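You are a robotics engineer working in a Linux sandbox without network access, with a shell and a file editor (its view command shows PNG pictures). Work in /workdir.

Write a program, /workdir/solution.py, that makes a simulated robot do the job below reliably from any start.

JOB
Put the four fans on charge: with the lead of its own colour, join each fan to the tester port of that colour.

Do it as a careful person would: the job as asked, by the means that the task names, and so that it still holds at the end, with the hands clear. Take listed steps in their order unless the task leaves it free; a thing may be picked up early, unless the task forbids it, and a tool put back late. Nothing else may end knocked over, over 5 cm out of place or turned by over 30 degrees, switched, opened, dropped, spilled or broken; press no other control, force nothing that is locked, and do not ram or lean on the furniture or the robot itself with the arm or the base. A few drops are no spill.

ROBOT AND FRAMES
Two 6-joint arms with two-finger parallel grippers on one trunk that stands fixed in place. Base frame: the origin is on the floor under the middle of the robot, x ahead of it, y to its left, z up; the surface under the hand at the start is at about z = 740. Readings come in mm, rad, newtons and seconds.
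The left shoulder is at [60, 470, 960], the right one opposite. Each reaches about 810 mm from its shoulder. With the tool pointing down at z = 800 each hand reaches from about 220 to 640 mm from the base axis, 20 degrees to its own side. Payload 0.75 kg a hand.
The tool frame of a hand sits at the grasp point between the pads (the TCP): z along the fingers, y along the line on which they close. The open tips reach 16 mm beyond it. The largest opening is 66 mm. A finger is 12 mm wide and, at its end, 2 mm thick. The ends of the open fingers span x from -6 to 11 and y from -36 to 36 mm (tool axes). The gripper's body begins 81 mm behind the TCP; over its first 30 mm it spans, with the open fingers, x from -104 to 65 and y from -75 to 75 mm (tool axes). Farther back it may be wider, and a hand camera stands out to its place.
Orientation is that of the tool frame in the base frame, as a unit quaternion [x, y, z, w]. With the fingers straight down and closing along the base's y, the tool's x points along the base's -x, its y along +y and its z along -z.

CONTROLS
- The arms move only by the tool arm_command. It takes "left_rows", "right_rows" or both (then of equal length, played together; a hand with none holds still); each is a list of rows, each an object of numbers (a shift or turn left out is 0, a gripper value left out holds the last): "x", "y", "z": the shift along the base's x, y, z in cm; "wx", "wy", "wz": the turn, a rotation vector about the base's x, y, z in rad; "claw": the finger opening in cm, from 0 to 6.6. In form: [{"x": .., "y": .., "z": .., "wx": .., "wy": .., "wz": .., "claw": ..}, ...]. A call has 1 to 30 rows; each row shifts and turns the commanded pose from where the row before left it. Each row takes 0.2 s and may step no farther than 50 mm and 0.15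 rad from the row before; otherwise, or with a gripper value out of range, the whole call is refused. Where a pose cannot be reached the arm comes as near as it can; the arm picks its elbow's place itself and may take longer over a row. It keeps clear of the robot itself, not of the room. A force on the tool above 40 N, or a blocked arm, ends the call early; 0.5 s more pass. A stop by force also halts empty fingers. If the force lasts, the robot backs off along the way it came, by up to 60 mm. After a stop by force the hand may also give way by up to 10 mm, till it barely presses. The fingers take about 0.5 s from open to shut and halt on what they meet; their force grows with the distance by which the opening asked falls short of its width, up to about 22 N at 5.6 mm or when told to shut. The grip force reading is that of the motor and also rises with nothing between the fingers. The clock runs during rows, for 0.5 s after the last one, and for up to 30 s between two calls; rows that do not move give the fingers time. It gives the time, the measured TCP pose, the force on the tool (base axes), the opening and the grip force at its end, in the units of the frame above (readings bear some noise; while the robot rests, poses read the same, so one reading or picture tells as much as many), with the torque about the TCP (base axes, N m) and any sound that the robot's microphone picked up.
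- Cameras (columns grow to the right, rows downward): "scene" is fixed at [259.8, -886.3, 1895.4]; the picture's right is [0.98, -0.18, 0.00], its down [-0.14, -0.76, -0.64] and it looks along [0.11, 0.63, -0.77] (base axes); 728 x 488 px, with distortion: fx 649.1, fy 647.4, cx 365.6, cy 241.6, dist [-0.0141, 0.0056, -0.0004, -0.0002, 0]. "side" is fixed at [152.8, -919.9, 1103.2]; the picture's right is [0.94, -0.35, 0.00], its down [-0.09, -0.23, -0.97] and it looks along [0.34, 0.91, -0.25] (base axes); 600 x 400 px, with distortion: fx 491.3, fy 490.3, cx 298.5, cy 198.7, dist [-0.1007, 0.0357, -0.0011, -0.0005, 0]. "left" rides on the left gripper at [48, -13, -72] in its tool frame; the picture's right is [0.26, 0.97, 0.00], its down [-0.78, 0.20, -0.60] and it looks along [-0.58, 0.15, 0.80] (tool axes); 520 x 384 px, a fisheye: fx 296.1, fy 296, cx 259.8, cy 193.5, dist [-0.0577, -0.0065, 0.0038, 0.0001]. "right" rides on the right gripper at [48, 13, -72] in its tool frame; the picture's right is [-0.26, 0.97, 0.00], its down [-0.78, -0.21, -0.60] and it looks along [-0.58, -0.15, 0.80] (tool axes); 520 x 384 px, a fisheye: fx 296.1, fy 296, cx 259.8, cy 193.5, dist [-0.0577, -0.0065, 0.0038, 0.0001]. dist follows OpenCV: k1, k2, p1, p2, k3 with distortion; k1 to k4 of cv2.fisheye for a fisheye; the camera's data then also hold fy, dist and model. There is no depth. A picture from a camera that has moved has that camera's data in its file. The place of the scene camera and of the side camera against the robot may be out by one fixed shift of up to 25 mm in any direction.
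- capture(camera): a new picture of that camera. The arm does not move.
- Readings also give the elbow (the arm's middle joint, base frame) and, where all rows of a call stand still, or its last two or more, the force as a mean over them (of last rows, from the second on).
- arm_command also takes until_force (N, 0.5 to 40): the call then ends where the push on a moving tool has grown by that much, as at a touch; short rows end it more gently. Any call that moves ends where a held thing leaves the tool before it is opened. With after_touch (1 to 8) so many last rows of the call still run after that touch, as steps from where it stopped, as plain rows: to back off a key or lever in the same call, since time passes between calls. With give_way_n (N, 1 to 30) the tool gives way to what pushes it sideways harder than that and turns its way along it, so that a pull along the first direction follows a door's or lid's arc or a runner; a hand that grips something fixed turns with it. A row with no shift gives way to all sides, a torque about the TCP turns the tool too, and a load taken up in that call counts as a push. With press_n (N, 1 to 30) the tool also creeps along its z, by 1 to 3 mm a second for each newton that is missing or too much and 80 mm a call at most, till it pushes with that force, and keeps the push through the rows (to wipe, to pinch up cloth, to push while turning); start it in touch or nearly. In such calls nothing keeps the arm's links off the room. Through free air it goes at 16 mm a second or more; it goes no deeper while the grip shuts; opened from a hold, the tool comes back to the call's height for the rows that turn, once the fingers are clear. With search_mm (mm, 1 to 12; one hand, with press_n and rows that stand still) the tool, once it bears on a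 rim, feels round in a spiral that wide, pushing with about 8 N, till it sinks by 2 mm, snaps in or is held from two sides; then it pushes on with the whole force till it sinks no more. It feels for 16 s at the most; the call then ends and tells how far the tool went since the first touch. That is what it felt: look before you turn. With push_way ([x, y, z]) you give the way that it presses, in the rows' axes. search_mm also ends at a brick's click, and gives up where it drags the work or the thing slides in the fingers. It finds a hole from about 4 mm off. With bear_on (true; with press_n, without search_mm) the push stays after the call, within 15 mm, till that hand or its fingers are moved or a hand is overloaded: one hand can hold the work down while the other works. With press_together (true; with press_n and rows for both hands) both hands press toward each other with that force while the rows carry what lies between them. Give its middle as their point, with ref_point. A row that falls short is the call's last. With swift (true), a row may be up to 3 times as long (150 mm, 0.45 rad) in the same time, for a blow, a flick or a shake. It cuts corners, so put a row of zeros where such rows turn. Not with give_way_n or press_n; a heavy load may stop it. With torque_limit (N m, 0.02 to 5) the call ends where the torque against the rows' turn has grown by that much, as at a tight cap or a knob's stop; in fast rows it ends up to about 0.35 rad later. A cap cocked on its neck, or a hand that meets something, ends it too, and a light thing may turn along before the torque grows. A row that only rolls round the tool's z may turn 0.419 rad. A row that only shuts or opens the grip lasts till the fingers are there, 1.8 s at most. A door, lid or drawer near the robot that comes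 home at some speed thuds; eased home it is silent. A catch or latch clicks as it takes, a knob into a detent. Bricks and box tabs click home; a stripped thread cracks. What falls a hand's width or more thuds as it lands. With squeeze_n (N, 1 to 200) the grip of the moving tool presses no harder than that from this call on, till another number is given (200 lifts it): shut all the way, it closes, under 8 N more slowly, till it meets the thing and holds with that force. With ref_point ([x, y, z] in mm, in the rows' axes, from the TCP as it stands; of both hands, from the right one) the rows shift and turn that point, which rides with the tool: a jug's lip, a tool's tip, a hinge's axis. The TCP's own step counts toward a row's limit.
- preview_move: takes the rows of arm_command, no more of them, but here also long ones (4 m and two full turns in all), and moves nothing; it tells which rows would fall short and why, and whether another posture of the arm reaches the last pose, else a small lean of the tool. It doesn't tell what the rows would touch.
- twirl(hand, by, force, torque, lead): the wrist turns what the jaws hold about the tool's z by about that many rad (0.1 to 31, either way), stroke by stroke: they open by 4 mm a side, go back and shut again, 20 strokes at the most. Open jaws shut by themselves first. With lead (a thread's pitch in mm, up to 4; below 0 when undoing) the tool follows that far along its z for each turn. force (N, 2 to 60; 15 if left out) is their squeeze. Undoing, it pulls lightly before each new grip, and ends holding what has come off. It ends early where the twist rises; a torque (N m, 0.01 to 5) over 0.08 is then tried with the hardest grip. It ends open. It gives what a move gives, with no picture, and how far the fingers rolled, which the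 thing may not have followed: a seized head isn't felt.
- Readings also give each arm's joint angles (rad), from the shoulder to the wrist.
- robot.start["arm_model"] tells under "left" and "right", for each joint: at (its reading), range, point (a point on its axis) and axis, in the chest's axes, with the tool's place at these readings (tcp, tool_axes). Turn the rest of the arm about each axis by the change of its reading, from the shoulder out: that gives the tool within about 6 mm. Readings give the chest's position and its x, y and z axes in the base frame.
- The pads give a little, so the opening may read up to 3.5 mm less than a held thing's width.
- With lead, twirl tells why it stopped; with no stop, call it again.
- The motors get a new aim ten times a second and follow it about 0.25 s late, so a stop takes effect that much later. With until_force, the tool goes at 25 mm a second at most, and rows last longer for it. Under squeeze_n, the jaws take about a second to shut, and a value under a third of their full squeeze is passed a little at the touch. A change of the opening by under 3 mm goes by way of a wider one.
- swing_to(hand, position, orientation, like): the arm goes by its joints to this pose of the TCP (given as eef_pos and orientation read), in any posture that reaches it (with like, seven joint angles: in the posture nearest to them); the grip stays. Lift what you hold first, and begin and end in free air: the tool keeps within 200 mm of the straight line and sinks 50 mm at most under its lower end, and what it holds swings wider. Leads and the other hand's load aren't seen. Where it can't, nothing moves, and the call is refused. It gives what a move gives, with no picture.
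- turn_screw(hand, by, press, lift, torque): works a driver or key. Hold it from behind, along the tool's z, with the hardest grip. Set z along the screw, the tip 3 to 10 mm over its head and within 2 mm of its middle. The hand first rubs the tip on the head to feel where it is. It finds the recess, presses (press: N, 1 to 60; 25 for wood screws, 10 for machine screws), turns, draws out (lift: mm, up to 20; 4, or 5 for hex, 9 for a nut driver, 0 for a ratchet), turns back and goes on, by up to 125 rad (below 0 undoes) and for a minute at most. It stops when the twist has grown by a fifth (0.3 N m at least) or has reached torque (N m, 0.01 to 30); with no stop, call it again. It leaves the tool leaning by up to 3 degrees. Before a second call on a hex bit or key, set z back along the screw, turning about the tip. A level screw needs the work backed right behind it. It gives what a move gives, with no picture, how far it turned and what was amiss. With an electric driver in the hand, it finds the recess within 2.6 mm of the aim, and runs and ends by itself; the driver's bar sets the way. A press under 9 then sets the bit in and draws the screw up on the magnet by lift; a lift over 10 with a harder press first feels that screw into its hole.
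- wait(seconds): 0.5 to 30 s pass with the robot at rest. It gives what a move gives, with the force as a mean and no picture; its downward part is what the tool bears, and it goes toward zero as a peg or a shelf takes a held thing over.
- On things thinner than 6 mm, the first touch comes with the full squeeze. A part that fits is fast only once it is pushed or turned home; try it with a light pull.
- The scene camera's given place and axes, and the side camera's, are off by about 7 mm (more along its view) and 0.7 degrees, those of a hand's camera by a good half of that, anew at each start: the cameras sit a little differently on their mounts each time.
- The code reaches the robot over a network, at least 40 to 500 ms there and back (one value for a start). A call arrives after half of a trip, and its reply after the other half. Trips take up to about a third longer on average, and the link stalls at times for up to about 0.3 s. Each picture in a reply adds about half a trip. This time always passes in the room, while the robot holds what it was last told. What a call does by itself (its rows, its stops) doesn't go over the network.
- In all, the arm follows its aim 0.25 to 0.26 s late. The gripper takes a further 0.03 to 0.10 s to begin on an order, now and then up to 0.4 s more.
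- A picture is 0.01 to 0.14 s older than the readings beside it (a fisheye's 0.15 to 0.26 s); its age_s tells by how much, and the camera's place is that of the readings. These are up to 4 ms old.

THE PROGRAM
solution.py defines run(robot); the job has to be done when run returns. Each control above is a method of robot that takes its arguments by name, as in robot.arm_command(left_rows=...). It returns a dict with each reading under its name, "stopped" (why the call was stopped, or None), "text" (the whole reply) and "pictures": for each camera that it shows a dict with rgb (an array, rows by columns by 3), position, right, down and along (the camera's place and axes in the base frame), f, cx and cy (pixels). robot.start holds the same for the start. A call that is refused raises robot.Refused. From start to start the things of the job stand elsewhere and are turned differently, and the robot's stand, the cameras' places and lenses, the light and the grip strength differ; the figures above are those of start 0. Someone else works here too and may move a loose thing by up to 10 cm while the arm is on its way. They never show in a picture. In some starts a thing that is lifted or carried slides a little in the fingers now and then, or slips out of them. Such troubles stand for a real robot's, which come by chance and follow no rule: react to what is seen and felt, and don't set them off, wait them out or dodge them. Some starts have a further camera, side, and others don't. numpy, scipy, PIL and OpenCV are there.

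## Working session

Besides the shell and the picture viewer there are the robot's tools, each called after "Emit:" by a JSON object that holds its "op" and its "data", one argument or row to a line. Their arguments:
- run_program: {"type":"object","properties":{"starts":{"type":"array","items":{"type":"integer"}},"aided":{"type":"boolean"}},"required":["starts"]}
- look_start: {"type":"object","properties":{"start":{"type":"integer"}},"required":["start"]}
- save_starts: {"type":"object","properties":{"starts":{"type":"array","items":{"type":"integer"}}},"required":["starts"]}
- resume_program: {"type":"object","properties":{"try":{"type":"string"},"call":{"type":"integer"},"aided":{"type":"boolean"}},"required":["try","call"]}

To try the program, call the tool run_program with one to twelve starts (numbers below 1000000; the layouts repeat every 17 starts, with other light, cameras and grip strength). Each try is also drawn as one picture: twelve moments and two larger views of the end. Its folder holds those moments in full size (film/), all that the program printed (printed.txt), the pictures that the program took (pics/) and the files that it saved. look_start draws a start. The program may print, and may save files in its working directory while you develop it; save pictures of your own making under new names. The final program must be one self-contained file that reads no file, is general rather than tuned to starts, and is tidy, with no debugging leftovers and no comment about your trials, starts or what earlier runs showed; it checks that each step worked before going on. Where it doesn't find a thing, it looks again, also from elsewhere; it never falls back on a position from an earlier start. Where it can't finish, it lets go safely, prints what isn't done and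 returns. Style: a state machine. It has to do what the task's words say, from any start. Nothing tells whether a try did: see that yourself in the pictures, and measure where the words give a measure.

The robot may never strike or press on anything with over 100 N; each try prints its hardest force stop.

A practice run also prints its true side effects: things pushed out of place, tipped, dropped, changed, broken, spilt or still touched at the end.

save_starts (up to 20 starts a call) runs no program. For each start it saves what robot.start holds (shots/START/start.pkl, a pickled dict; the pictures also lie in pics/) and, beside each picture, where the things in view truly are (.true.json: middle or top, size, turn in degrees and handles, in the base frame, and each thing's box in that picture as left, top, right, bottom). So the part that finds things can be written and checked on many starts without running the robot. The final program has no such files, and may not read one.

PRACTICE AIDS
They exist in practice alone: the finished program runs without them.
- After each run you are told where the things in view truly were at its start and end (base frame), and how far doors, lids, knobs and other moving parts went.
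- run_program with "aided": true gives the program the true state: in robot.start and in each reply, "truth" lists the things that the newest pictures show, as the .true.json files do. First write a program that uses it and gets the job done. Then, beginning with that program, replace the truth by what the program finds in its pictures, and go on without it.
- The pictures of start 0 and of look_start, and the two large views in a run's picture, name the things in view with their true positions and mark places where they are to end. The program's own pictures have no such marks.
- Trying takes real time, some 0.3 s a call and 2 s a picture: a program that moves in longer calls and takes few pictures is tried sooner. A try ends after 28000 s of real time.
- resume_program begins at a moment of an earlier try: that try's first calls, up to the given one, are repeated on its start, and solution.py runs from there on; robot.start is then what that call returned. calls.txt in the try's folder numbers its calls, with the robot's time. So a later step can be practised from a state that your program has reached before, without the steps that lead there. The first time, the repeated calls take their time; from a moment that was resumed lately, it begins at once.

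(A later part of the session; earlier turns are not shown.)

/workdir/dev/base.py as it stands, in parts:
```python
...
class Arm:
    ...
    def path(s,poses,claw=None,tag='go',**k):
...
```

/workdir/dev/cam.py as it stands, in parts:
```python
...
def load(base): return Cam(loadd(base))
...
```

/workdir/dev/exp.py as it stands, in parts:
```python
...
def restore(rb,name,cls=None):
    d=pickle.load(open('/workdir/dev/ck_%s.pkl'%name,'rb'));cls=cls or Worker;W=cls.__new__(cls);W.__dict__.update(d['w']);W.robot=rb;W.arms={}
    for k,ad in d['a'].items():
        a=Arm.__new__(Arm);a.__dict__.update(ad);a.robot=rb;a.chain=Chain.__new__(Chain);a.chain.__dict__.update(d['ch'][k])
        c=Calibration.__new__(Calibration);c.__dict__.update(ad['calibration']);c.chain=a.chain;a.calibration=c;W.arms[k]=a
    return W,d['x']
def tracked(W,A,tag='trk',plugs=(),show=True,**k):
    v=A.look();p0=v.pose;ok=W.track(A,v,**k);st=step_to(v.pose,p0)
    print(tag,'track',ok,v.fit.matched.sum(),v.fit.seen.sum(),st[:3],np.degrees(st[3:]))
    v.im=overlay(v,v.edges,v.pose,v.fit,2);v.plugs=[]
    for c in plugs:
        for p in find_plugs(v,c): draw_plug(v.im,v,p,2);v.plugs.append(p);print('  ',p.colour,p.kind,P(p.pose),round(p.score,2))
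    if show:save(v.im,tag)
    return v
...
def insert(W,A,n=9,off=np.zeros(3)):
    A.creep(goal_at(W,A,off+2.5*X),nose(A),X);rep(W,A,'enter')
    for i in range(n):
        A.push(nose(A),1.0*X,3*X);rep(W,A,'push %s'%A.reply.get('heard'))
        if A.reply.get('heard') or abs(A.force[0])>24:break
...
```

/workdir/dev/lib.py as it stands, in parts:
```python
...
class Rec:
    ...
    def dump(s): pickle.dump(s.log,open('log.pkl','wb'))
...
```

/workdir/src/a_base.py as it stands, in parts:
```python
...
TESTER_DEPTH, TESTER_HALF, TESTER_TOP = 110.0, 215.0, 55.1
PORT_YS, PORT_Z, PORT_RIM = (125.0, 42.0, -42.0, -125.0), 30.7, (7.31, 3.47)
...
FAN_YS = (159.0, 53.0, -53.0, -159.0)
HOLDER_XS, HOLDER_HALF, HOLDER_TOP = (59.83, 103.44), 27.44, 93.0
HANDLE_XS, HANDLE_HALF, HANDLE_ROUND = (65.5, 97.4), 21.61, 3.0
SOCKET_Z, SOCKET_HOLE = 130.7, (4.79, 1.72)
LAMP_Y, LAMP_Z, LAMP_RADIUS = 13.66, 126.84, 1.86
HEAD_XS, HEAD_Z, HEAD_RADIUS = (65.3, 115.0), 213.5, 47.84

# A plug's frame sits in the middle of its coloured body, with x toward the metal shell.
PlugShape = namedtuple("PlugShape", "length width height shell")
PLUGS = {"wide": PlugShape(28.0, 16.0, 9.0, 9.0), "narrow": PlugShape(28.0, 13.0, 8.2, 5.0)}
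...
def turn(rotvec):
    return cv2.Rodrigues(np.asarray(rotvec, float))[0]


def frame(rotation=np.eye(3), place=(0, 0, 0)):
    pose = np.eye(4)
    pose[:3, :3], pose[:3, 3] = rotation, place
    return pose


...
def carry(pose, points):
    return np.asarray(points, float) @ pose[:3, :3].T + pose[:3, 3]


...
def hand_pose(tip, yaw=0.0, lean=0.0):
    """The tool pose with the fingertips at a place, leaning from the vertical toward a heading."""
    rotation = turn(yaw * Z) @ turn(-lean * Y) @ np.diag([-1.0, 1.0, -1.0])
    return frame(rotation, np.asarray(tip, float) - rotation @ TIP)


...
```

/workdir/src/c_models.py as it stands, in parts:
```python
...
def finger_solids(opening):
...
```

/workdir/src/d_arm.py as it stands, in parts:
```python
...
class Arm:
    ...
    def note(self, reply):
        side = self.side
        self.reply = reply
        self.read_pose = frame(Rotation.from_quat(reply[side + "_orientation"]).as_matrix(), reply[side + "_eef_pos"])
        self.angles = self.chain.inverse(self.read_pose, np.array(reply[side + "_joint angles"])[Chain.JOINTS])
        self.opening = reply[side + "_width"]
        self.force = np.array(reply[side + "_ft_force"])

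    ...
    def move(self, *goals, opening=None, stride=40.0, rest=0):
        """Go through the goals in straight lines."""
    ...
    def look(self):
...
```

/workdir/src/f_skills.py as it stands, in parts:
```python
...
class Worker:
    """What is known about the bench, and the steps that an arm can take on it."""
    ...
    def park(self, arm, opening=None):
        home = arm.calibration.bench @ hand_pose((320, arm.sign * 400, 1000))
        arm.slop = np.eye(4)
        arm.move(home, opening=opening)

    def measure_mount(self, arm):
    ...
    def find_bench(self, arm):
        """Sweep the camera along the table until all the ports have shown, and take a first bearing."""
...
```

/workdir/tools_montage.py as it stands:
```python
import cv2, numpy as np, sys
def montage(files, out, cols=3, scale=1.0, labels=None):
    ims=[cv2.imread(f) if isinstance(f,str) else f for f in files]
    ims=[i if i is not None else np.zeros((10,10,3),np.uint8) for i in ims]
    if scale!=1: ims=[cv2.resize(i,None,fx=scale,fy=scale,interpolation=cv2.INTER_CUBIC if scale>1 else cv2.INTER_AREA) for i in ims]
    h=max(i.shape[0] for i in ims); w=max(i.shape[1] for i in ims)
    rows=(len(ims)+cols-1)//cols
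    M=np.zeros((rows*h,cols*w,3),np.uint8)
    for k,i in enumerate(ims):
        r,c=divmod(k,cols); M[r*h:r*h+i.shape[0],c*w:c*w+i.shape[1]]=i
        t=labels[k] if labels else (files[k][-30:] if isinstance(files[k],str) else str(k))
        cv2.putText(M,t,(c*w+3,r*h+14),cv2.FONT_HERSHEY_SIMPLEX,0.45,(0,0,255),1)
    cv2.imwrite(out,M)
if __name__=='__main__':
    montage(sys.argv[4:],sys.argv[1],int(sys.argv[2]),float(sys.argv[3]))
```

```bash
cd /workdir && grep -v "free\|^trk" runs/019_start0/printed.txt | cut -c1-130
```

```text
===== [0 0 0]
near held [-2.  -0.4  4.3] ypr[-0.8 -0.8 -0.3] 0.43 w 12.1 F [-4.2 -3.5  0.1]
   fan [-0. -0. -0.] [ 0.5  0.2 -0. ] 14 14
before [-1.4  0.7  0.2] [-6.  -3.6  1.5]
enter [1.  1.7 0.6] [-13.3  -7.3   3.2] None
push [1.5 1.8 0.5] [-16.   -7.4   5.3] None
push [3.5 0.9 0.7] [-16.1  -6.2   3.3] None
push [5.6 0.4 0.6] [-13.8  -2.5   1.9] snap
in held [-0.7 -0.4  4.3] ypr[-0.4  1.5 -0.3] 0.48 w 12.1 F [-13.8  -2.5   1.9]
   fan [1.2 0.2 0.9] [ 0.2  1.4 -0. ] 7 7
RES [0 0 0] True [ 6.2 -0.3 -0.7] [([513.0, -159.0, 872.0], -89.0, 90)]
 pull [7.4 0.4 0.4] [ 3.2  1.5 -2.1]
 pull [6.7 1.  0.3] [ 2.5 -1.9  2.1]
 pull [ 5.5  1.  -0.1] [ 6.1 -0.6  4. ]
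 pull [ 4.5  0.9 -0.2] [8.7 0.3 4.5]
 pull [2.4 1.  0. ] [14.6  0.1  4.8]
 pull [-16.5  14.7  -6.8] [4.2 3.  0.4]
===== [ 0 -1  0]
near held [-1.8 -0.5  4.3] ypr[-0.8 -0.8 -0.1] 0.47 w 12.1 F [-3.2 -3.2  0.4]
   fan [-0.5 -0.1  0.2] [0.2 0.5 0.3] 13 15
before [-1.9 -1.3  0. ] [-4.2 -3.1 -0.3]
enter [ 1.8 -0.1  0.3] [-8.2 -4.1  2.4] None
push [3.  0.3 0.4] [-11.3  -3.5   1.8] None
push [3.8 0.1 0.3] [-13.3  -3.9   2.6] None
push [ 4.6 -0.2  0.3] [-15.5  -3.6   2.6] None
push [ 7.3 -1.   0.6] [-13.5  -1.5  -0.9] snap
in held [-0.8 -0.5  4.3] ypr[-0.7  1.3 -0.2] 0.48 w 12.1 F [-13.5  -1.5  -0.9]
   fan [ 1.  -0.1  0.8] [ 0.5  1.2 -0. ] 8 8
RES [ 0 -1  0] True [ 6.4 -1.2 -0.5] [([513.0, -159.0, 871.0], -90.0, 92)]
 pull [ 6.7 -0.5  0.1] [2.4 0.3 0.8]
 pull [5.2 0.5 0. ] [ 4.8 -1.2  3.6]
 pull [3.7 0.  0. ] [12.2  3.   2.2]
 pull [1.4 0.2 0.1] [13.3  1.3  4. ]
 pull [-14.5  11.8  -5.5] [ 3.1  2.9 -1.1]
===== [0 1 0]
near held [-2.5 -0.3  4.3] ypr[-0.5 -2.7 -0.1] 0.47 w 12.1 F [-4.1 -4.5  0.2]
   fan [-0.3 -0.2  0.1] [0.8 0.2 0.4] 13 14
before [-1.4  1.   0.5] [-6.4 -5.   0.4]
enter [0.7 1.5 0.9] [-12.4  -7.9   3.1] None
push [1.2 1.6 0.9] [-14.   -6.6   3.7] None
push [2.5 1.  0.8] [-13.9  -4.1   2.1] None
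push [3.9 0.5 0.6] [-13.6  -3.6   1.3] None
push [7.  0.3 1.1] [-19.7  -4.4   1.5] snap
in held [-1.4 -0.2  4.3] ypr[ 0.3 -0.8 -0.1] 0.57 w 12.1 F [-19.7  -4.4   1.5]
   fan [ 0.7  0.2 -0. ] [0.4 0.5 0.2] 7 8
RES [0 1 0] True [ 7.3 -0.2  0.9] [([514.0, -159.0, 871.0], -90.0, 93)]
 pull [7.3 0.3 0.8] [2.4 1.5 2.3]
 pull [5.6 0.  0. ] [4.4 1.1 4.3]
 pull [3.9 0.  0.1] [9.1 1.9 3.4]
 pull [ 3.3 -0.1  0.4] [12.4  0.3  2.2]
 pull [2.  0.2 0.2] [14.  -0.1  3.7]
 pull [-18.1  15.2  -5.8] [0.9 0.7 0.1]
===== [0.  0.  0.8]
near held [-2.2 -0.3  4.3] ypr[-0.4 -2.8  0.5] 0.47 w 12.1 F [-5.2 -4.5  0.1]
   fan [-0.6  0.3  0.2] [0.3 0.7 0.9] 13 14
before [-1.4  0.1 -0. ] [-5.5 -3.6  0.3]
enter [1.4 0.3 0.6] [-8.6 -3.9  0.2] None
push [2.1 0.7 0.4] [-12.4  -5.8   2. ] None
push [3.4 0.3 0.3] [-16.2  -6.3   2. ] None
push [ 4.3 -0.2  0.4] [-16.1  -4.3   1.4] None
push [ 7.7 -0.6  0.4] [-20.7  -4.    1.7] snap
in held [-1.4 -0.2  4.3] ypr[ 0.3 -0.9  0.6] 0.57 w 12.1 F [-20.7  -4.    1.7]
   fan [ 0.5  0.3 -0. ] [0.7 0.5 0.2] 7 8
RES [0.  0.  0.8] True [ 7.4 -0.4  0.6] [([514.0, -158.0, 872.0], -91.0, 90)]
 pull [ 7.3 -0.2  0.8] [ 0.8 -0.5  2.3]
 pull [ 5.8 -0.2  0.1] [4.6 0.  3.2]
 pull [ 4.5 -0.4  0.1] [8.8 0.7 4.6]
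 pull [ 3.3 -0.3  0.2] [11.5  0.4  2.6]
 pull [ 1.3 -0.2  0.1] [15.   1.2  3.7]
 pull [-13.8  12.3  -4.1] [ 1.4  1.7 -0.9]
===== [ 0.   0.  -0.8]
near held [-1.9 -0.2  4.3] ypr[ 0.  -1.8  0.5] 0.43 w 12.1 F [-4.2 -3.5  0.9]
   fan [-0.7  0.3  0.2] [0.5 0.7 0.4] 13 14
before [-1.9  0.2 -0.1] [-6.  -4.3  1.1]
enter [1.7 1.4 0.3] [-12.2  -6.8   3.2] None
push [2.8 1.3 0.3] [-11.2  -3.5   2.9] None
push [3.5 1.2 0.3] [-15.5  -3.9   3.2] None
push [6.8 0.4 0.3] [-13.5  -2.    1.9] snap
in held [-1.7 -0.   4.3] ypr[ 0.5 -1.7  0.7] 0.53 w 12.1 F [-13.5  -2.    1.9]
   fan [ 0.7  0.4 -0. ] [0.5 0.5 0.3] 7 8
RES [ 0.   0.  -0.8] True [5.9 0.  0.5] [([513.0, -158.0, 872.0], -91.0, 90)]
 pull [6.7 0.8 0.8] [1.3 0.3 4.7]
 pull [4.9 0.7 0. ] [ 3.1 -1.7  1.2]
 pull [3.9 0.7 0.1] [ 6.  -2.1  5. ]
 pull [2.8 0.7 0.3] [11.  -1.   2.4]
 pull [0.4 1.1 0.1] [13.4 -0.4  2.3]
 pull [-17.8  16.2  -5.6] [ 2.9  2.6 -1.5]
===== [ 0 -2  0]
near held [-1.8  0.   4.3] ypr[ 0.9 -1.8  0.7] 0.59 w 12.1 F [-5.  -3.8 -0.2]
   fan [-0.7 -0.3  0.2] [0.6 0.6 0.3] 10 11
before [-1.2 -1.8  0.1] [-4.7 -4.  -0.2]
enter [ 1.6 -0.7  0.1] [-7.1 -4.8  1.2] None
push [ 2.1 -0.4  0.2] [-10.2  -5.3   0.4] None
push [ 3.1 -0.1  0.2] [-13.1  -4.1   1.6] None
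push [ 4.1 -0.  -0.1] [-12.3  -1.2   1.3] None
push [5.1 0.2 0.1] [-17.1  -1.7   0.4] None
push [ 6.4 -0.   0.2] [-14.9   1.4  -2.1] None
in held [-1.6  0.1  4.3] ypr[ 0.9 -2.6  1. ] 0.57 w 12.1 F [-14.9   1.4  -2.1]
   fan [ 0.5 -0.3 -0. ] [0.5 0.1 0.1] 6 7
RES [ 0 -2  0] False [ 5.3 -0.1  0.6] [([512.0, -160.0, 871.0], -90.0, 91)]
===== [0 2 0]
near held [-2.  -0.   4.3] ypr[ 0.6 -3.2  1.1] 0.51 w 12.1 F [-4.  -4.  -0.3]
   fan [-0.3 -0.4  0.1] [-0.1  0.4 -0.1] 10 11
before [-1.6  1.5 -0.5] [-5.7 -4.1  0.9]
enter [ 1.  3. -2.] [-7.4 -4.9  0.8] None
push [ 1.3  3.4 -2.4] [-11.2  -4.2   0.1] None
push [ 1.5  3.5 -2.5] [-16.2  -6.   -0.1] None
push [ 1.7  3.6 -2.7] [-17.8  -3.2   1. ] None
push [ 1.9  3.7 -3. ] [-24.7  -5.9   1.4] None
push [ 2.4  3.7 -3.1] [-28.3  -6.4   0.7] None
in held [-2.  -0.   4.3] ypr[ 0.8 -3.6  0.9] 0.44 w 12.1 F [-28.3  -6.4   0.7]
   fan [ 2.6 -0.3  0.6] [-0.2  0.2 -0.1] 6 8
RES [0 2 0] False [-0.7  3.2 -3.2] [([508.0, -155.0, 869.0], -91.0, 90)]
===== [0.  0.  1.6]
near held [-2.3  0.1  4.3] ypr[ 0.8 -3.   1. ] 0.59 w 12.1 F [-4.2 -4.4 -0.1]
   fan [-0.6  0.3  0.2] [0.7 0.7 0.4] 10 11
before [-0.8 -0.6  0.5] [-5.3 -3.9 -0.7]
enter [1.1 1.2 0.7] [-8.  -5.2 -0.1] None
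push [2.1 1.2 0.7] [-8.5 -2.3  0.4] None
push [3.  1.  0.5] [-12.3  -1.2  -0.5] None
push [4.  0.8 0.5] [-16.   -4.3  -1.4] None
push [7.3 0.3 0.5] [-14.3  -2.9  -1. ] snap
in held [-1.8 -0.1  4.3] ypr[ 0.6 -1.5  0.8] 0.44 w 12.1 F [-14.3  -2.9  -1. ]
   fan [ 0.7  0.1 -0. ] [0.6 0.2 0.3] 7 8
RES [0.  0.  1.6] True [ 6.4 -0.2  0.4] [([513.0, -158.0, 872.0], -91.0, 89)]
 pull [ 6.8 -0.1  0.3] [2.3 0.2 2.1]
 pull [ 5.1  1.3 -0. ] [4.5 0.3 0.4]
 pull [3.5 0.9 0.1] [9.9 1.7 4.4]
 pull [3.  0.8 0.2] [12.   0.9  5. ]
 pull [-12.7  12.   -3.9] [2.2 2.3 0.3]
===== [ 0.   0.  -1.6]
near held [-2.3 -0.1  4.3] ypr[ 0.4 -2.8  0.7] 0.55 w 12.1 F [-4.4 -3.3  0.2]
   fan [-0.4 -0.   0.2] [0.7 0.4 0.2] 11 11
before [-1.3  1.4 -1.3] [-5.6 -4.7  0.9]
enter [ 0.5  1.9 -2.8] [-8.8 -4.9  0.8] None
push [ 0.8  2.5 -3.6] [-10.3  -1.2   0.3] None
push [ 1.   2.4 -3.8] [-12.7  -1.4  -0.2] None
push [ 1.1  2.9 -4.3] [-23.2  -6.7   1.1] None
push [ 1.4  3.4 -4.8] [-26.3  -5.8   2.6] None
push [ 2.3  3.3 -5.1] [-22.8  -2.2   0.8] None
in held [-3.2  0.1  4.3] ypr[ 1.7 -4.5  1.1] 0.61 w 12.1 F [-22.8  -2.2   0.8]
   fan [ 2.5 -0.   0.7] [-0.4  0.5 -0.1] 10 12
RES [ 0.   0.  -1.6] False [-1.1  3.7 -4.1] [([508.0, -155.0, 867.0], -91.0, 92)]
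===== [0 0 0]
near held [-3.6  0.1  4.3] ypr[ 1.1 -3.8  1.4] 0.67 w 12.1 F [-5.  -4.3 -0.7]
   fan [-0.8  0.3  0.3] [0.5 0.9 0.6] 10 11
before [-2. -0. -1.] [-5.5 -3.6  0.1]
enter [1.7 1.4 0. ] [-7.7 -4.8  1.6] None
push [2.2 1.6 0.1] [-11.3  -4.1   1.4] None
push [3.5 1.4 0.1] [-10.1  -1.5   1.1] None
push [ 4.5  1.  -0.1] [-16.2  -3.6   1.6] None
push [ 7.5  0.4 -0.1] [-15.8  -2.3   0.3] snap
in held [-3.5  0.4  4.3] ypr[ 1.4 -4.1  1.1] 0.35 w 12.1 F [-15.8  -2.3   0.3]
   fan [-0.2  0.8  0. ] [0.2 0.1 0.6] 4 6
RES [0 0 0] True [ 7.1 -0.   0.6] [([513.0, -158.0, 872.0], -92.0, 90)]
 pull [6.5 0.5 0.2] [2.1 1.9 3.8]
 pull [ 5.2  0.5 -0.2] [6.2 1.9 4.7]
 pull [ 3.4  0.7 -0.2] [ 7.9 -0.5  4.7]
 pull [2.  0.7 0. ] [ 9.3 -1.5  2.8]
 pull [1.1 0.9 0.1] [13.7 -2.   3.8]
 pull [-19.4  15.7  -7.2] [ 2.3  2.6 -0.2]
```

```bash
cd /workdir
python - <<'E'
import json,pickle,numpy as np
for s in range(17):
    st=pickle.load(open(f'shots/{s}/start.pkl','rb'))
    import glob
    T={}
    for f in glob.glob(f'shots/{s}/pics/*.true.json'):
        d=json.load(open(f));d=d if isinstance(d,list) else d.get('things',d)
        for t in d: T[(t['name'],tuple(t['centre']))]=t
    fans=[t['centre'] for t in T.values() if t['name']=='hand fan'];fx=fans[0][0]-93.3;y0=np.mean([f[1] for f in fans])
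    out=[]
    for c in('green','purple','yellow','blue'):
        for k in('wide','narrow'):
            for t in T.values():
                if t['name']==f'{c} {k} plug': out.append('%s%s(%d,%d,%d|%d%s)'%(c[0],k[0],t['centre'][0]-fx,t['centre'][1]-y0,t['centre'][2]-740,t['yaw']+90,'' if t['tilt']==90 else ' t%d'%t['tilt']))
    print(s,'x%d y%d'%(fx,y0),len(fans),' '.join(out),'L',np.round(st['left_eef_pos']).astype(int),'R',np.round(st['right_eef_pos']).astype(int))
print(np.round(st['arm_model']['left']['range'],2).tolist(),np.round(st['arm_model']['left']['point']).tolist(),st['arm_model']['left']['tcp'])
E
```

```text
0 x461 y0 4 gw(52,325,4|34) gn(78,285,4|34) pw(-27,418,4|4) pn(-25,370,4|4) yw(-91,-151,4|38) yn(-62,-190,4|38) bw(167,-392,4|-28) bn(144,-434,4|-28) L [396 197 991] R [ 326 -137  991]
1 x461 y50 4 gw(146,181,4|43) gn(170,143,4|38) pw(-63,409,4|-2) pn(-66,361,4|-2) yw(-74,-157,4|-19) yn(-91,-202,4|-19) bw(89,-364,4|27) bn(109,-407,4|27) L [ 366  203 1026] R [ 260 -127 1077]
2 x461 y50 4 gw(172,244,4|-25) gn(150,201,4|-25) pw(-46,435,4|37) pn(-18,396,4|37) yw(-37,-209,4|15) yn(-26,-256,4|15) bw(92,-391,4|39) bn(121,-429,4|39) L [ 316  160 1079] R [ 281  -73 1067]
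3 x461 y50 4 gw(169,210,4|-24) gn(149,166,4|-24) pw(53,441,4|-32) pn(27,401,4|-32) yw(40,-248,4|-13) yn(31,-262,4|-12) bw(103,-393,4|-35) bn(73,-431,4|-38) L [ 357  219 1021] R [ 273  -98 1065]
4 x461 y50 4 gw(150,321,4|8) gn(156,273,4|8) pw(143,424,4|4) pn(145,376,4|4) yw(-23,-265,4|-30) yn(-48,-306,4|-30) bw(8,-371,4|26) bn(28,-415,4|26) L [ 310  172 1067] R [ 343  -88 1027]
5 x461 y0 4 gw(-61,171,4|3) gn(-60,123,4|3) pw(-48,336,4|-6) pn(-55,288,4|-6) yw(159,-225,4|-26) yn(137,-268,4|-26) bw(75,-353,4|23) bn(93,-398,4|23) L [ 338  108 1048] R [ 335 -114  990]
6 x361 y50 4 gw(45,320,4|13) gn(55,273,4|13) pw(149,364,4|18) pn(163,318,4|18) yw(8,-255,4|26) yn(27,-299,4|25) bw(91,-367,4|0) bn(90,-415,4|0) L [ 447  332 1045] R [342 -89 991]
7 x411 y150 4 gw(128,354,4|-4) gn(123,306,4|-4) pw(38,410,4|-34) pn(10,371,4|-34) yw(-40,-245,4|30) yn(-17,-287,5|30 t88) bw(126,-287,4|-5) bn(121,-335,4|-5) L [ 305  286 1110] R [289   6 989]
8 x461 y0 4 gw(-30,202,4|-32) gn(-56,162,4|-32) pw(99,398,4|27) pn(120,355,4|27) yw(134,-286,4|-10) yn(125,-333,4|-10) bw(0,-394,4|-20) bn(-18,-439,4|-20) L [ 329  132 1053] R [ 331 -127 1050]
9 x461 y100 4 gw(-51,174,4|-10) gn(-61,127,4|-10) pw(109,412,4|-14) pn(97,365,4|-14) yw(5,-251,4|16) yn(17,-297,4|16) bw(-76,-396,4|37) bn(-48,-435,4|37) L [ 423  284 1021] R [ 286  -46 1040]
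10 x461 y0 4 gw(-67,282,4|-1) gn(-69,234,4|-1) pw(71,441,4|12) pn(80,394,4|12) yw(127,-269,4|20) yn(142,-314,4|20) bw(20,-383,4|13) bn(30,-430,4|13) L [ 333  120 1050] R [ 329 -129  992]
11 x461 y100 4 gw(-61,182,4|-4) gn(-66,134,4|-4) pw(60,421,4|-20) pn(42,376,4|-20) yw(-71,-170,4|18) yn(-57,-216,4|18) bw(96,-317,4|14) bn(106,-364,4|14) L [ 326  301 1052] R [351 -42 989]
12 x461 y100 4 gw(-39,273,4|-20) gn(-57,228,4|-20) pw(46,403,4|14) pn(56,356,4|14) yw(-9,-239,4|28) yn(12,-282,4|28) bw(150,-301,4|20) bn(165,-346,4|20) L [ 299  191 1114] R [351 -42 989]
13 x461 y0 4 gw(158,284,4|16) gn(170,237,4|16) pw(92,434,4|32) pn(116,393,4|32) yw(91,-280,4|-39) yn(59,-317,4|-39) bw(-9,-403,4|-38) bn(-40,-440,4|-38) L [335 114 990] R [ 322 -148 1061]
14 x461 y-50 4 gw(-17,268,4|-20) gn(-35,223,4|-20) pw(162,375,4|-37) pn(132,337,4|-37) yw(130,-252,4|-35) yn(102,-291,4|-35) bw(-18,-364,4|10) bn(-11,-411,4|10) L [ 334  118 1036] R [ 322 -148 1015]
15 x461 y100 4 gw(-62,313,4|-21) gn(-80,269,4|-21) pw(155,323,4|-35) pn(126,285,4|-35) yw(112,-279,4|35) yn(139,-319,4|36) bw(125,-365,5|-15 t88) bn(112,-415,5|-8 t88) L [ 442  406 1030] R [ 284  -61 1068]
16 x461 y0 4 gw(-61,307,4|26) gn(-41,264,4|26) pw(87,450,4|-2) pn(84,402,4|-2) yw(-29,-243,4|-20) yn(-46,-288,4|-20) bw(129,-299,4|38) bn(157,-337,4|38) L [334 118 991] R [ 315 -163 1104]
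[[-3.05, 3.05], [-1.82, 1.22], [0.0, 0.0], [0.03, 3.11], [-3.05, 3.05], [-1.83, 2.2], [-3.05, 3.05]] [[60.0, 470.0, -48.0], [60.0, 470.0, 0.0], [60.0, 470.0, 0.0], [153.0, 351.0, 266.0], [275.0, 194.0, 242.0], [336.0, 116.0, 230.0], [335.0, 117.0, 126.0]] [334.2, 117.5, 30.5]
```

```bash
cd /workdir && ls shots/1/pics && python - <<'E'
import cv2,sys,pickle
sys.path.insert(0,'.')
from tools_montage import montage
ims=[];lab=[]
for s in (1,2,3,5,7,15):
    st=pickle.load(open(f'shots/{s}/start.pkl','rb'));ims.append(st['pictures']['scene']['rgb'][60:480,230:620,::-1].copy());lab.append(str(s))
montage(ims,'v/m.png',3,1.6,lab)
E
```

```text
000_left.json
000_left.png
000_left.true.json
000_right.json
000_right.png
000_right.true.json
000_scene.json
000_scene.png
000_scene.true.json
000_side.json
000_side.png
000_side.true.json
```

View /workdir/v/m.png

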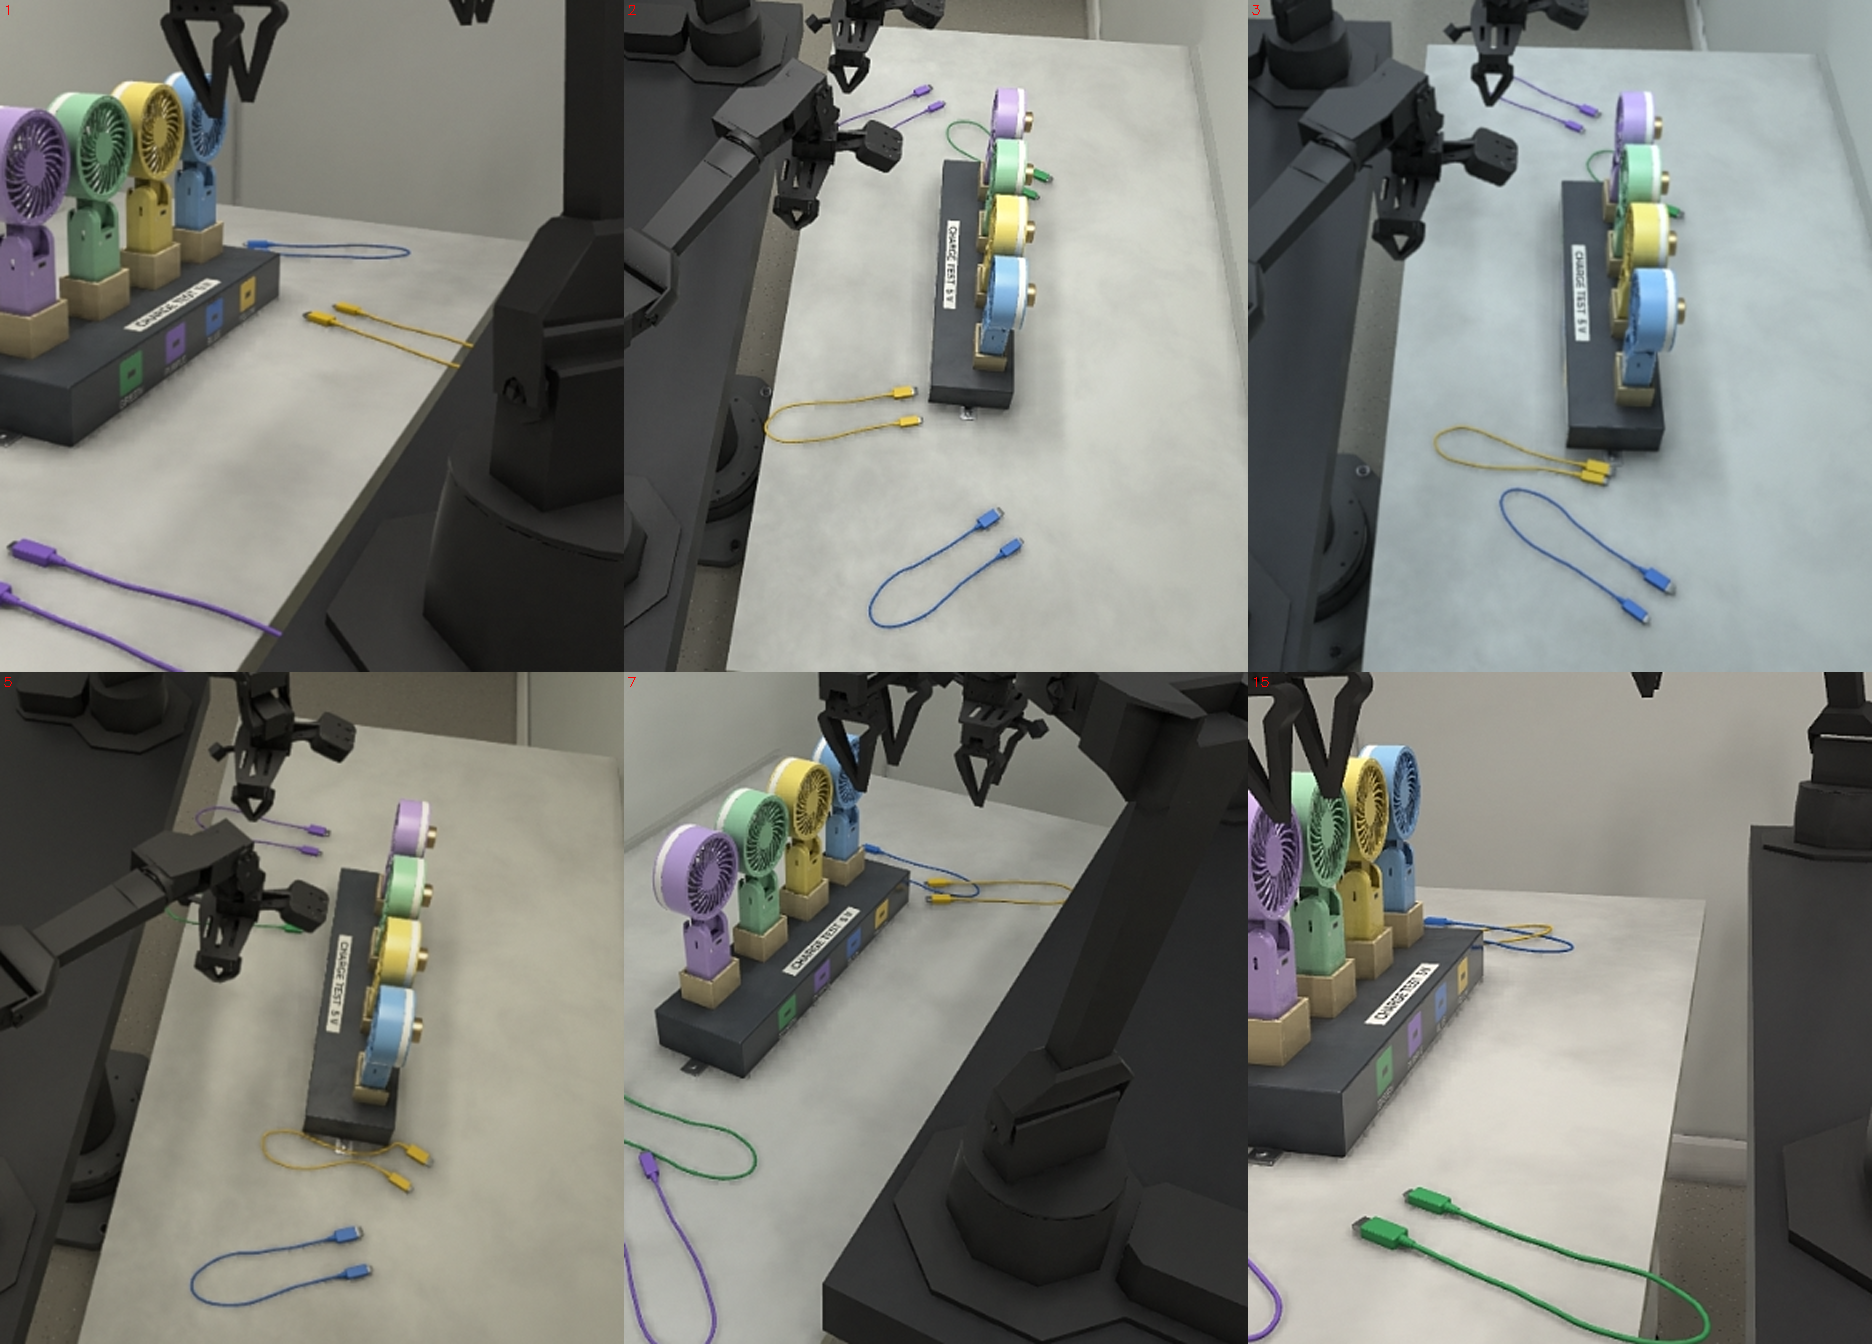

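```bash
cd /workdir && cat > solution.py <<'E'
import sys;sys.path.insert(0,'/workdir/dev')
from exp import *
def run(robot):
  rb=Rec(robot)
  try:
    W=Worker(rb);A=W.arms['left'];B=W.arms['right']
    W.park(B);W.park(A);print(W.measure_mount(A),W.find_bench(A));s=1
    for tip,yaw,lean in(((-110,90*s,110),0,32),((-90,200*s,120),-25*s,10),((-100,60*s,150),25*s,20)):
        A.move(hand_pose(tip,np.radians(yaw),np.radians(lean)),rest=1);tracked(W,A,show=False)
    for tip,yaw,lean in(((-60,330,150),0,-15),((100,360,150),0,-15),((120,330,150),-70,0),((190,320,130),-100,-10)):
        A.move(hand_pose(tip,np.radians(yaw),np.radians(lean)),rest=1);tracked(W,A,plugs=['green','purple'])
  finally: rb.dump()
E
```

```text
(no output)
```

Emit:
{"op": "run_program", "data": {
  "starts": [1,3],
  "aided": true
}}

```text
start 1: the program ran to its end; ended at 33 s after 26 calls; force stops 0; side effects: none; picture: runs/020_start1/film.png
truly, at the start (base frame, mm): purple lead middle [278.0, 438.0, 742.0]; purple wide plug middle [398.0, 459.0, 744.0], turned -92.0 degrees; purple narrow plug middle [395.0, 411.0, 744.0], turned -92.0 degrees; green lead middle [601.0, 107.0, 743.0]; green wide plug middle [608.0, 231.0, 744.0], turned -47.0 degrees; green narrow plug middle [632.0, 193.0, 744.0], turned -52.0 degrees; yellow lead middle [266.0, -92.0, 741.0]; yellow wide plug middle [387.0, -107.0, 744.0], turned -109.0 degrees; yellow narrow plug middle [370.0, -152.0, 744.0], turned -109.0 degrees; blue lead middle [455.0, -390.0, 742.0]; blue wide plug middle [551.0, -314.0, 744.0], turned -63.0 degrees; blue narrow plug middle [571.0, -357.0, 744.0], turned -63.0 degrees; hand fan middle [555.0, 209.0, 898.0], turned -90.0 degrees; hand fan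 middle [555.0, 103.0, 898.0], turned -90.0 degrees; hand fan middle [555.0, -3.0, 898.0], turned -90.0 degrees; hand fan middle [555.0, -109.0, 898.0], turned -90.0 degrees
truly, at the end (base frame, mm): purple lead middle [278.0, 438.0, 742.0]; purple wide plug middle [398.0, 459.0, 744.0], turned -92.0 degrees; purple narrow plug middle [395.0, 411.0, 744.0], turned -92.0 degrees; green lead middle [601.0, 107.0, 743.0]; green wide plug middle [608.0, 231.0, 744.0], turned -47.0 degrees; green narrow plug middle [632.0, 193.0, 744.0], turned -52.0 degrees; yellow lead middle [266.0, -92.0, 741.0]; yellow wide plug middle [387.0, -107.0, 744.0], turned -109.0 degrees; yellow narrow plug middle [370.0, -152.0, 744.0], turned -109.0 degrees; blue lead middle [455.0, -390.0, 742.0]; blue wide plug middle [551.0, -314.0, 744.0], turned -63.0 degrees; blue narrow plug middle [571.0, -357.0, 744.0], turned -63.0 degrees; hand fan middle [555.0, 209.0, 898.0], turned -90.0 degrees; hand fan middle [555.0, 103.0, 898.0], turned -90.0 degrees; hand fan middle [555.0, -3.0, 898.0], turned -90.0 degrees; hand fan middle [555.0, -109.0, 898.0], turned -90.0 degrees
True True
trk track True 172 177 [-0.66  0.89 -0.18] [-0.06  0.04 -0.01]
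trk track True 100 101 [ 1.02 -1.07 -0.81] [ 0.03 -0.34 -0.17]
trk track True 162 164 [ 0.05 -0.03 -0.86] [-0.02  0.11 -0.07]
trk track False 0 0 [0. 0. 0.] [0. 0. 0.]
   purple narrow [-66.6 360.6   4. ] ypr[-1.2  0.  -0.1] 0.83
   purple narrow [-65.3 409.2   5.1] ypr[ 0.9 -0.2 -0.5] 0.68
trk track False 5 5 [0. 0. 0.] [0. 0. 0.]
   green wide [143.  184.    3.6] ypr[41.2 -0.1  0.5] 0.65
trk track False 5 15 [0. 0. 0.] [0. 0. 0.]
   green narrow [145.3 181.4   4.4] ypr[43.  -0.1 -0.1] 0.45
   green narrow [170.3 144.8   3.4] ypr[35.4  0.   0.9] 0.42
trk track False 3 43 [0. 0. 0.] [0. 0. 0.]

start 3: the program ran to its end; ended at 32 s after 24 calls; force stops 0; side effects: none; picture: runs/020_start3/film.png
truly, at the start (base frame, mm): purple lead middle [402.0, 535.0, 742.0]; purple wide plug middle [515.0, 491.0, 744.0], turned -122.0 degrees; purple narrow plug middle [489.0, 451.0, 744.0], turned -122.0 degrees; green lead middle [564.0, 321.0, 743.0]; green wide plug middle [631.0, 260.0, 744.0], turned -114.0 degrees; green narrow plug middle [611.0, 216.0, 744.0], turned -114.0 degrees; yellow lead middle [382.0, -181.0, 742.0]; yellow wide plug middle [502.0, -198.0, 744.0], turned -103.0 degrees; yellow narrow plug middle [493.0, -212.0, 744.0], turned -102.0 degrees; blue lead middle [454.0, -292.0, 742.0]; blue wide plug middle [565.0, -343.0, 744.0], turned -125.0 degrees; blue narrow plug middle [535.0, -381.0, 744.0], turned -128.0 degrees; hand fan middle [555.0, 209.0, 898.0], turned -90.0 degrees; hand fan middle [555.0, 103.0, 898.0], turned -90.0 degrees; hand fan middle [555.0, -3.0, 898.0], turned -90.0 degrees; hand fan middle [555.0, -109.0, 898.0], turned -90.0 degrees
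truly, at the end (base frame, mm): purple lead middle [402.0, 535.0, 742.0]; purple wide plug middle [515.0, 491.0, 744.0], turned -122.0 degrees; purple narrow plug middle [489.0, 451.0, 744.0], turned -122.0 degrees; green lead middle [564.0, 321.0, 743.0]; green wide plug middle [631.0, 260.0, 744.0], turned -114.0 degrees; green narrow plug middle [611.0, 216.0, 744.0], turned -114.0 degrees; yellow lead middle [382.0, -181.0, 742.0]; yellow wide plug middle [502.0, -198.0, 744.0], turned -103.0 degrees; yellow narrow plug middle [493.0, -212.0, 744.0], turned -102.0 degrees; blue lead middle [454.0, -292.0, 742.0]; blue wide plug middle [565.0, -343.0, 744.0], turned -125.0 degrees; blue narrow plug middle [535.0, -381.0, 744.0], turned -128.0 degrees; hand fan middle [555.0, 209.0, 898.0], turned -90.0 degrees; hand fan middle [555.0, 103.0, 898.0], turned -90.0 degrees; hand fan middle [555.0, -109.0, 898.0], turned -90.0 degrees; hand fan middle [555.0, -3.0, 898.0], turned -90.0 degrees
True True
trk track True 167 169 [ 0.27 -0.87  0.13] [-0.05 -0.13  0.08]
trk track True 100 105 [-0.17 -0.18 -0.11] [-0.16 -0.36  0.08]
trk track True 176 181 [-0.23 -0.21  0.03] [ 0.    0.1  -0.09]
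trk track False 9 9 [0. 0. 0.] [-0. -0. -0.]
   green narrow [168.6 210.2   4.2] ypr[-22.5   0.   -0.1] 0.63
   purple wide [ 54.  441.5   3.1] ypr[-31.7   0.1  -0.8] 0.7
   purple narrow [ 27.8 400.6   3.4] ypr[-29.5  -0.1   0.1] 0.48
trk track False 5 6 [0. 0. 0.] [-0.  0.  0.]
   green narrow [152.8 163.9   3.8] ypr[-18.7  -0.    0.1] 0.43
   purple narrow [ 26.5 400.6   3.4] ypr[-32.1  -0.   -0. ] 0.81
   purple wide [ 52.2 442.2   2.9] ypr[-33.7  -0.    1.2] 0.57
trk track False 15 24 [0. 0. 0.] [ 0. -0.  0.]
   green narrow [169.7 209.3   4.7] ypr[-22.    0.2   0.1] 0.58
   green narrow [150.4 163.9   2.9] ypr[-28.5   0.5   0.3] 0.49
trk track False 1 64 [0. 0. 0.] [ 0. -0. -0.]
   green narrow [149.7 165.9   3. ] ypr[-22.6  -0.1   0.8] 0.69
   green wide [169.1 208.3   1.7] ypr[-22.6   0.    0.5] 0.68
```

```bash
cd /workdir && ls runs | tail -2; python tools_montage.py v/m.png 3 0.62 runs/020_start1/dbg/00[234]*.png runs/021_start3/dbg/00[234]*.png
```

```text
020_start1
020_start3[ WARN:0@0.055] global loadsave.cpp:275 findDecoder imread_('runs/021_start3/dbg/00[234]*.png'): can't open/read file: check file path/integrity
```

View /workdir/v/m.png

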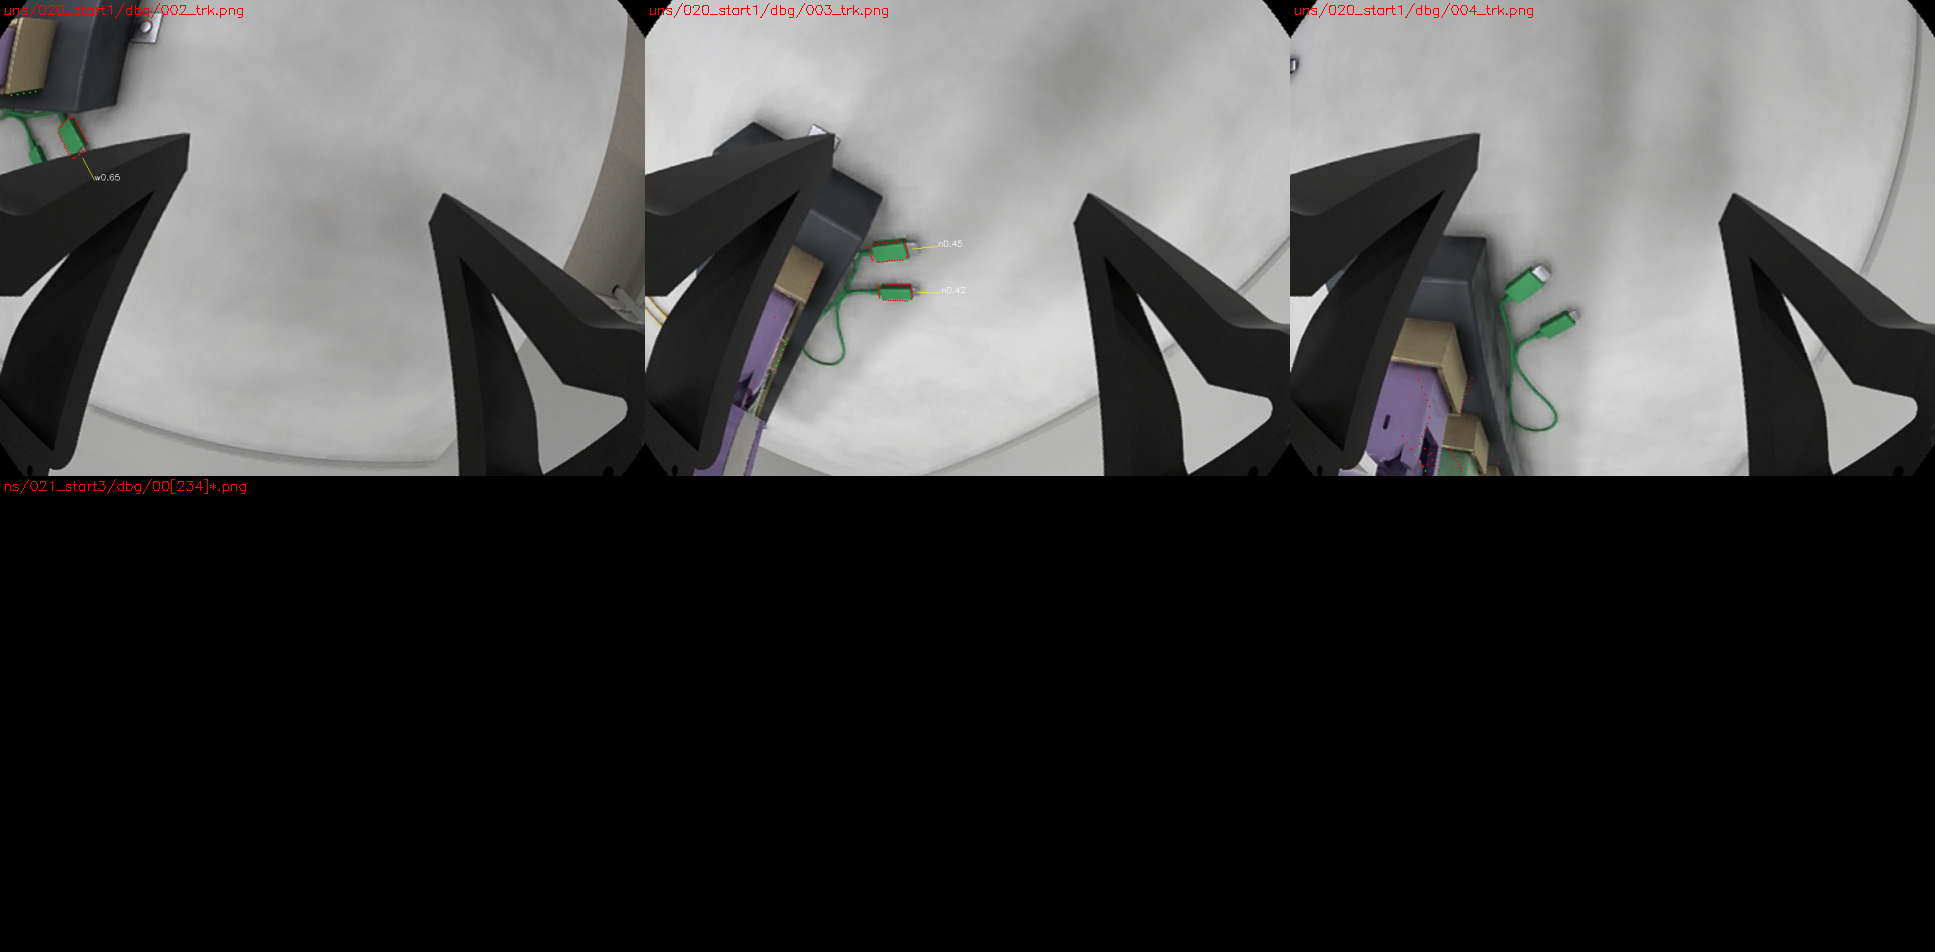

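```bash
cd /workdir
python - <<'E'
s=open('src/c_models.py').read()
s=s.rstrip('\n')+'''


def box_points(xs, ys, zs, pitch=11.0):
    """Points all over the surface of a box."""
    grid = np.stack(np.meshgrid(*[np.linspace(a, b, int(np.ceil((b - a) / pitch)) + 1) for a, b in (xs, ys, zs)]), -1)
    inner = np.zeros(grid.shape[:3], bool)
    inner[1:-1, 1:-1, 1:-1] = True
    return grid[~inner]


HAND_BODY = np.vstack([
    box_points((-32, 22), (-56, 56), (-120, -66)),
    box_points((-32, 32), (-36, 36), (-230, -120)),
    box_points((22, 66), (-28, 28), (-96, -62)),
    box_points((-75, -32), (-21, 21), (-138, -116)),
    carry(frame(turn(0.436 * Y), (-84, 0, -105)), box_points((-22, 22), (-21, 21), (-28, 0))),
])


def finger_points(opening):
    points = []
    for solid in finger_solids(opening):
        half = len(solid) // 2
        points += [share * solid[:half] + (1 - share) * solid[-half:] for share in np.linspace(0, 1, 5)]
    return np.vstack(points)


def seated_pose(kind, y):
    """Where a plug sits in the port or in the fan at this place."""
    face = (0, y, PORT_Z) if kind == "wide" else (HANDLE_XS[0], y, SOCKET_Z)
    return frame(place=face - PLUGS[kind].length / 2 * X)


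def distance_to_bench(points):
    """How far each point lies outside the tester, the holders and the fans."""
    def outside(*gaps):
        gaps = np.stack(np.broadcast_arrays(*gaps), -1)
        return np.linalg.norm(np.maximum(gaps, 0), axis=-1) + np.minimum(gaps.max(-1), 0)

    def beyond(values, span):
        return np.maximum(span[0] - values, values - span[1])

    x, y, z = np.moveaxis(points, -1, 0)
    aside = np.abs(y[..., None] - np.array(FAN_YS)).min(-1)
    radius = np.hypot(aside, z - HEAD_Z)
    return np.min([outside(beyond(x, (0, TESTER_DEPTH)), np.abs(y) - TESTER_HALF, z - TESTER_TOP),
                   outside(beyond(x, HOLDER_XS), aside - HOLDER_HALF, z - HOLDER_TOP),
                   outside(beyond(x, HANDLE_XS), aside - HANDLE_HALF, z - HEAD_Z),
                   outside(beyond(x, HEAD_XS), radius - HEAD_RADIUS),
                   outside(beyond(x, KNOB_XS), radius - KNOB_RADIUS)], 0)


'''
open('src/c_models.py','w').write(s)
s=open('src/a_base.py').read()
s=s.replace("213.5, 47.84\n","213.5, 47.84\nKNOB_XS, KNOB_RADIUS = (115.0, 130.0), 14.0\n")
open('src/a_base.py','w').write(s)
E
cat > solution.py <<'E'
import sys;sys.path.insert(0,'/workdir/dev')
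from exp import *
def run(robot):
  rb=Rec(robot)
  try:
    W,_=restore(rb,'a');A=W.arms['left'];B=W.arms['right'];A.note(robot.start);B.note(robot.start);out=[]
    A.move(hand_pose((-100,200,170),np.radians(-90),np.radians(50)),rest=1)
    for yaw,op in((0,30),(-90,30),(90,30)):
        B.move(hand_pose((-100,30,70),np.radians(yaw),0),opening=op,rest=1);v=A.look();out.append((v,B.pose,B.opening))
    W.park(B)
    A.move(hand_pose((-60,330,200),np.radians(-90),np.radians(30)),hand_pose((100,300,180),np.radians(-90),np.radians(45)),rest=1);v=A.look();out.append((v,None,0))
    A.move(hand_pose((55,290,60),np.radians(-90),np.radians(10)),rest=1);v=A.look();out.append((v,None,0))
    pickle.dump([(v.__dict__,p,o) for v,p,o in out],open('out.pkl','wb'))
  finally: rb.dump()
E
```

```text
(no output)
```

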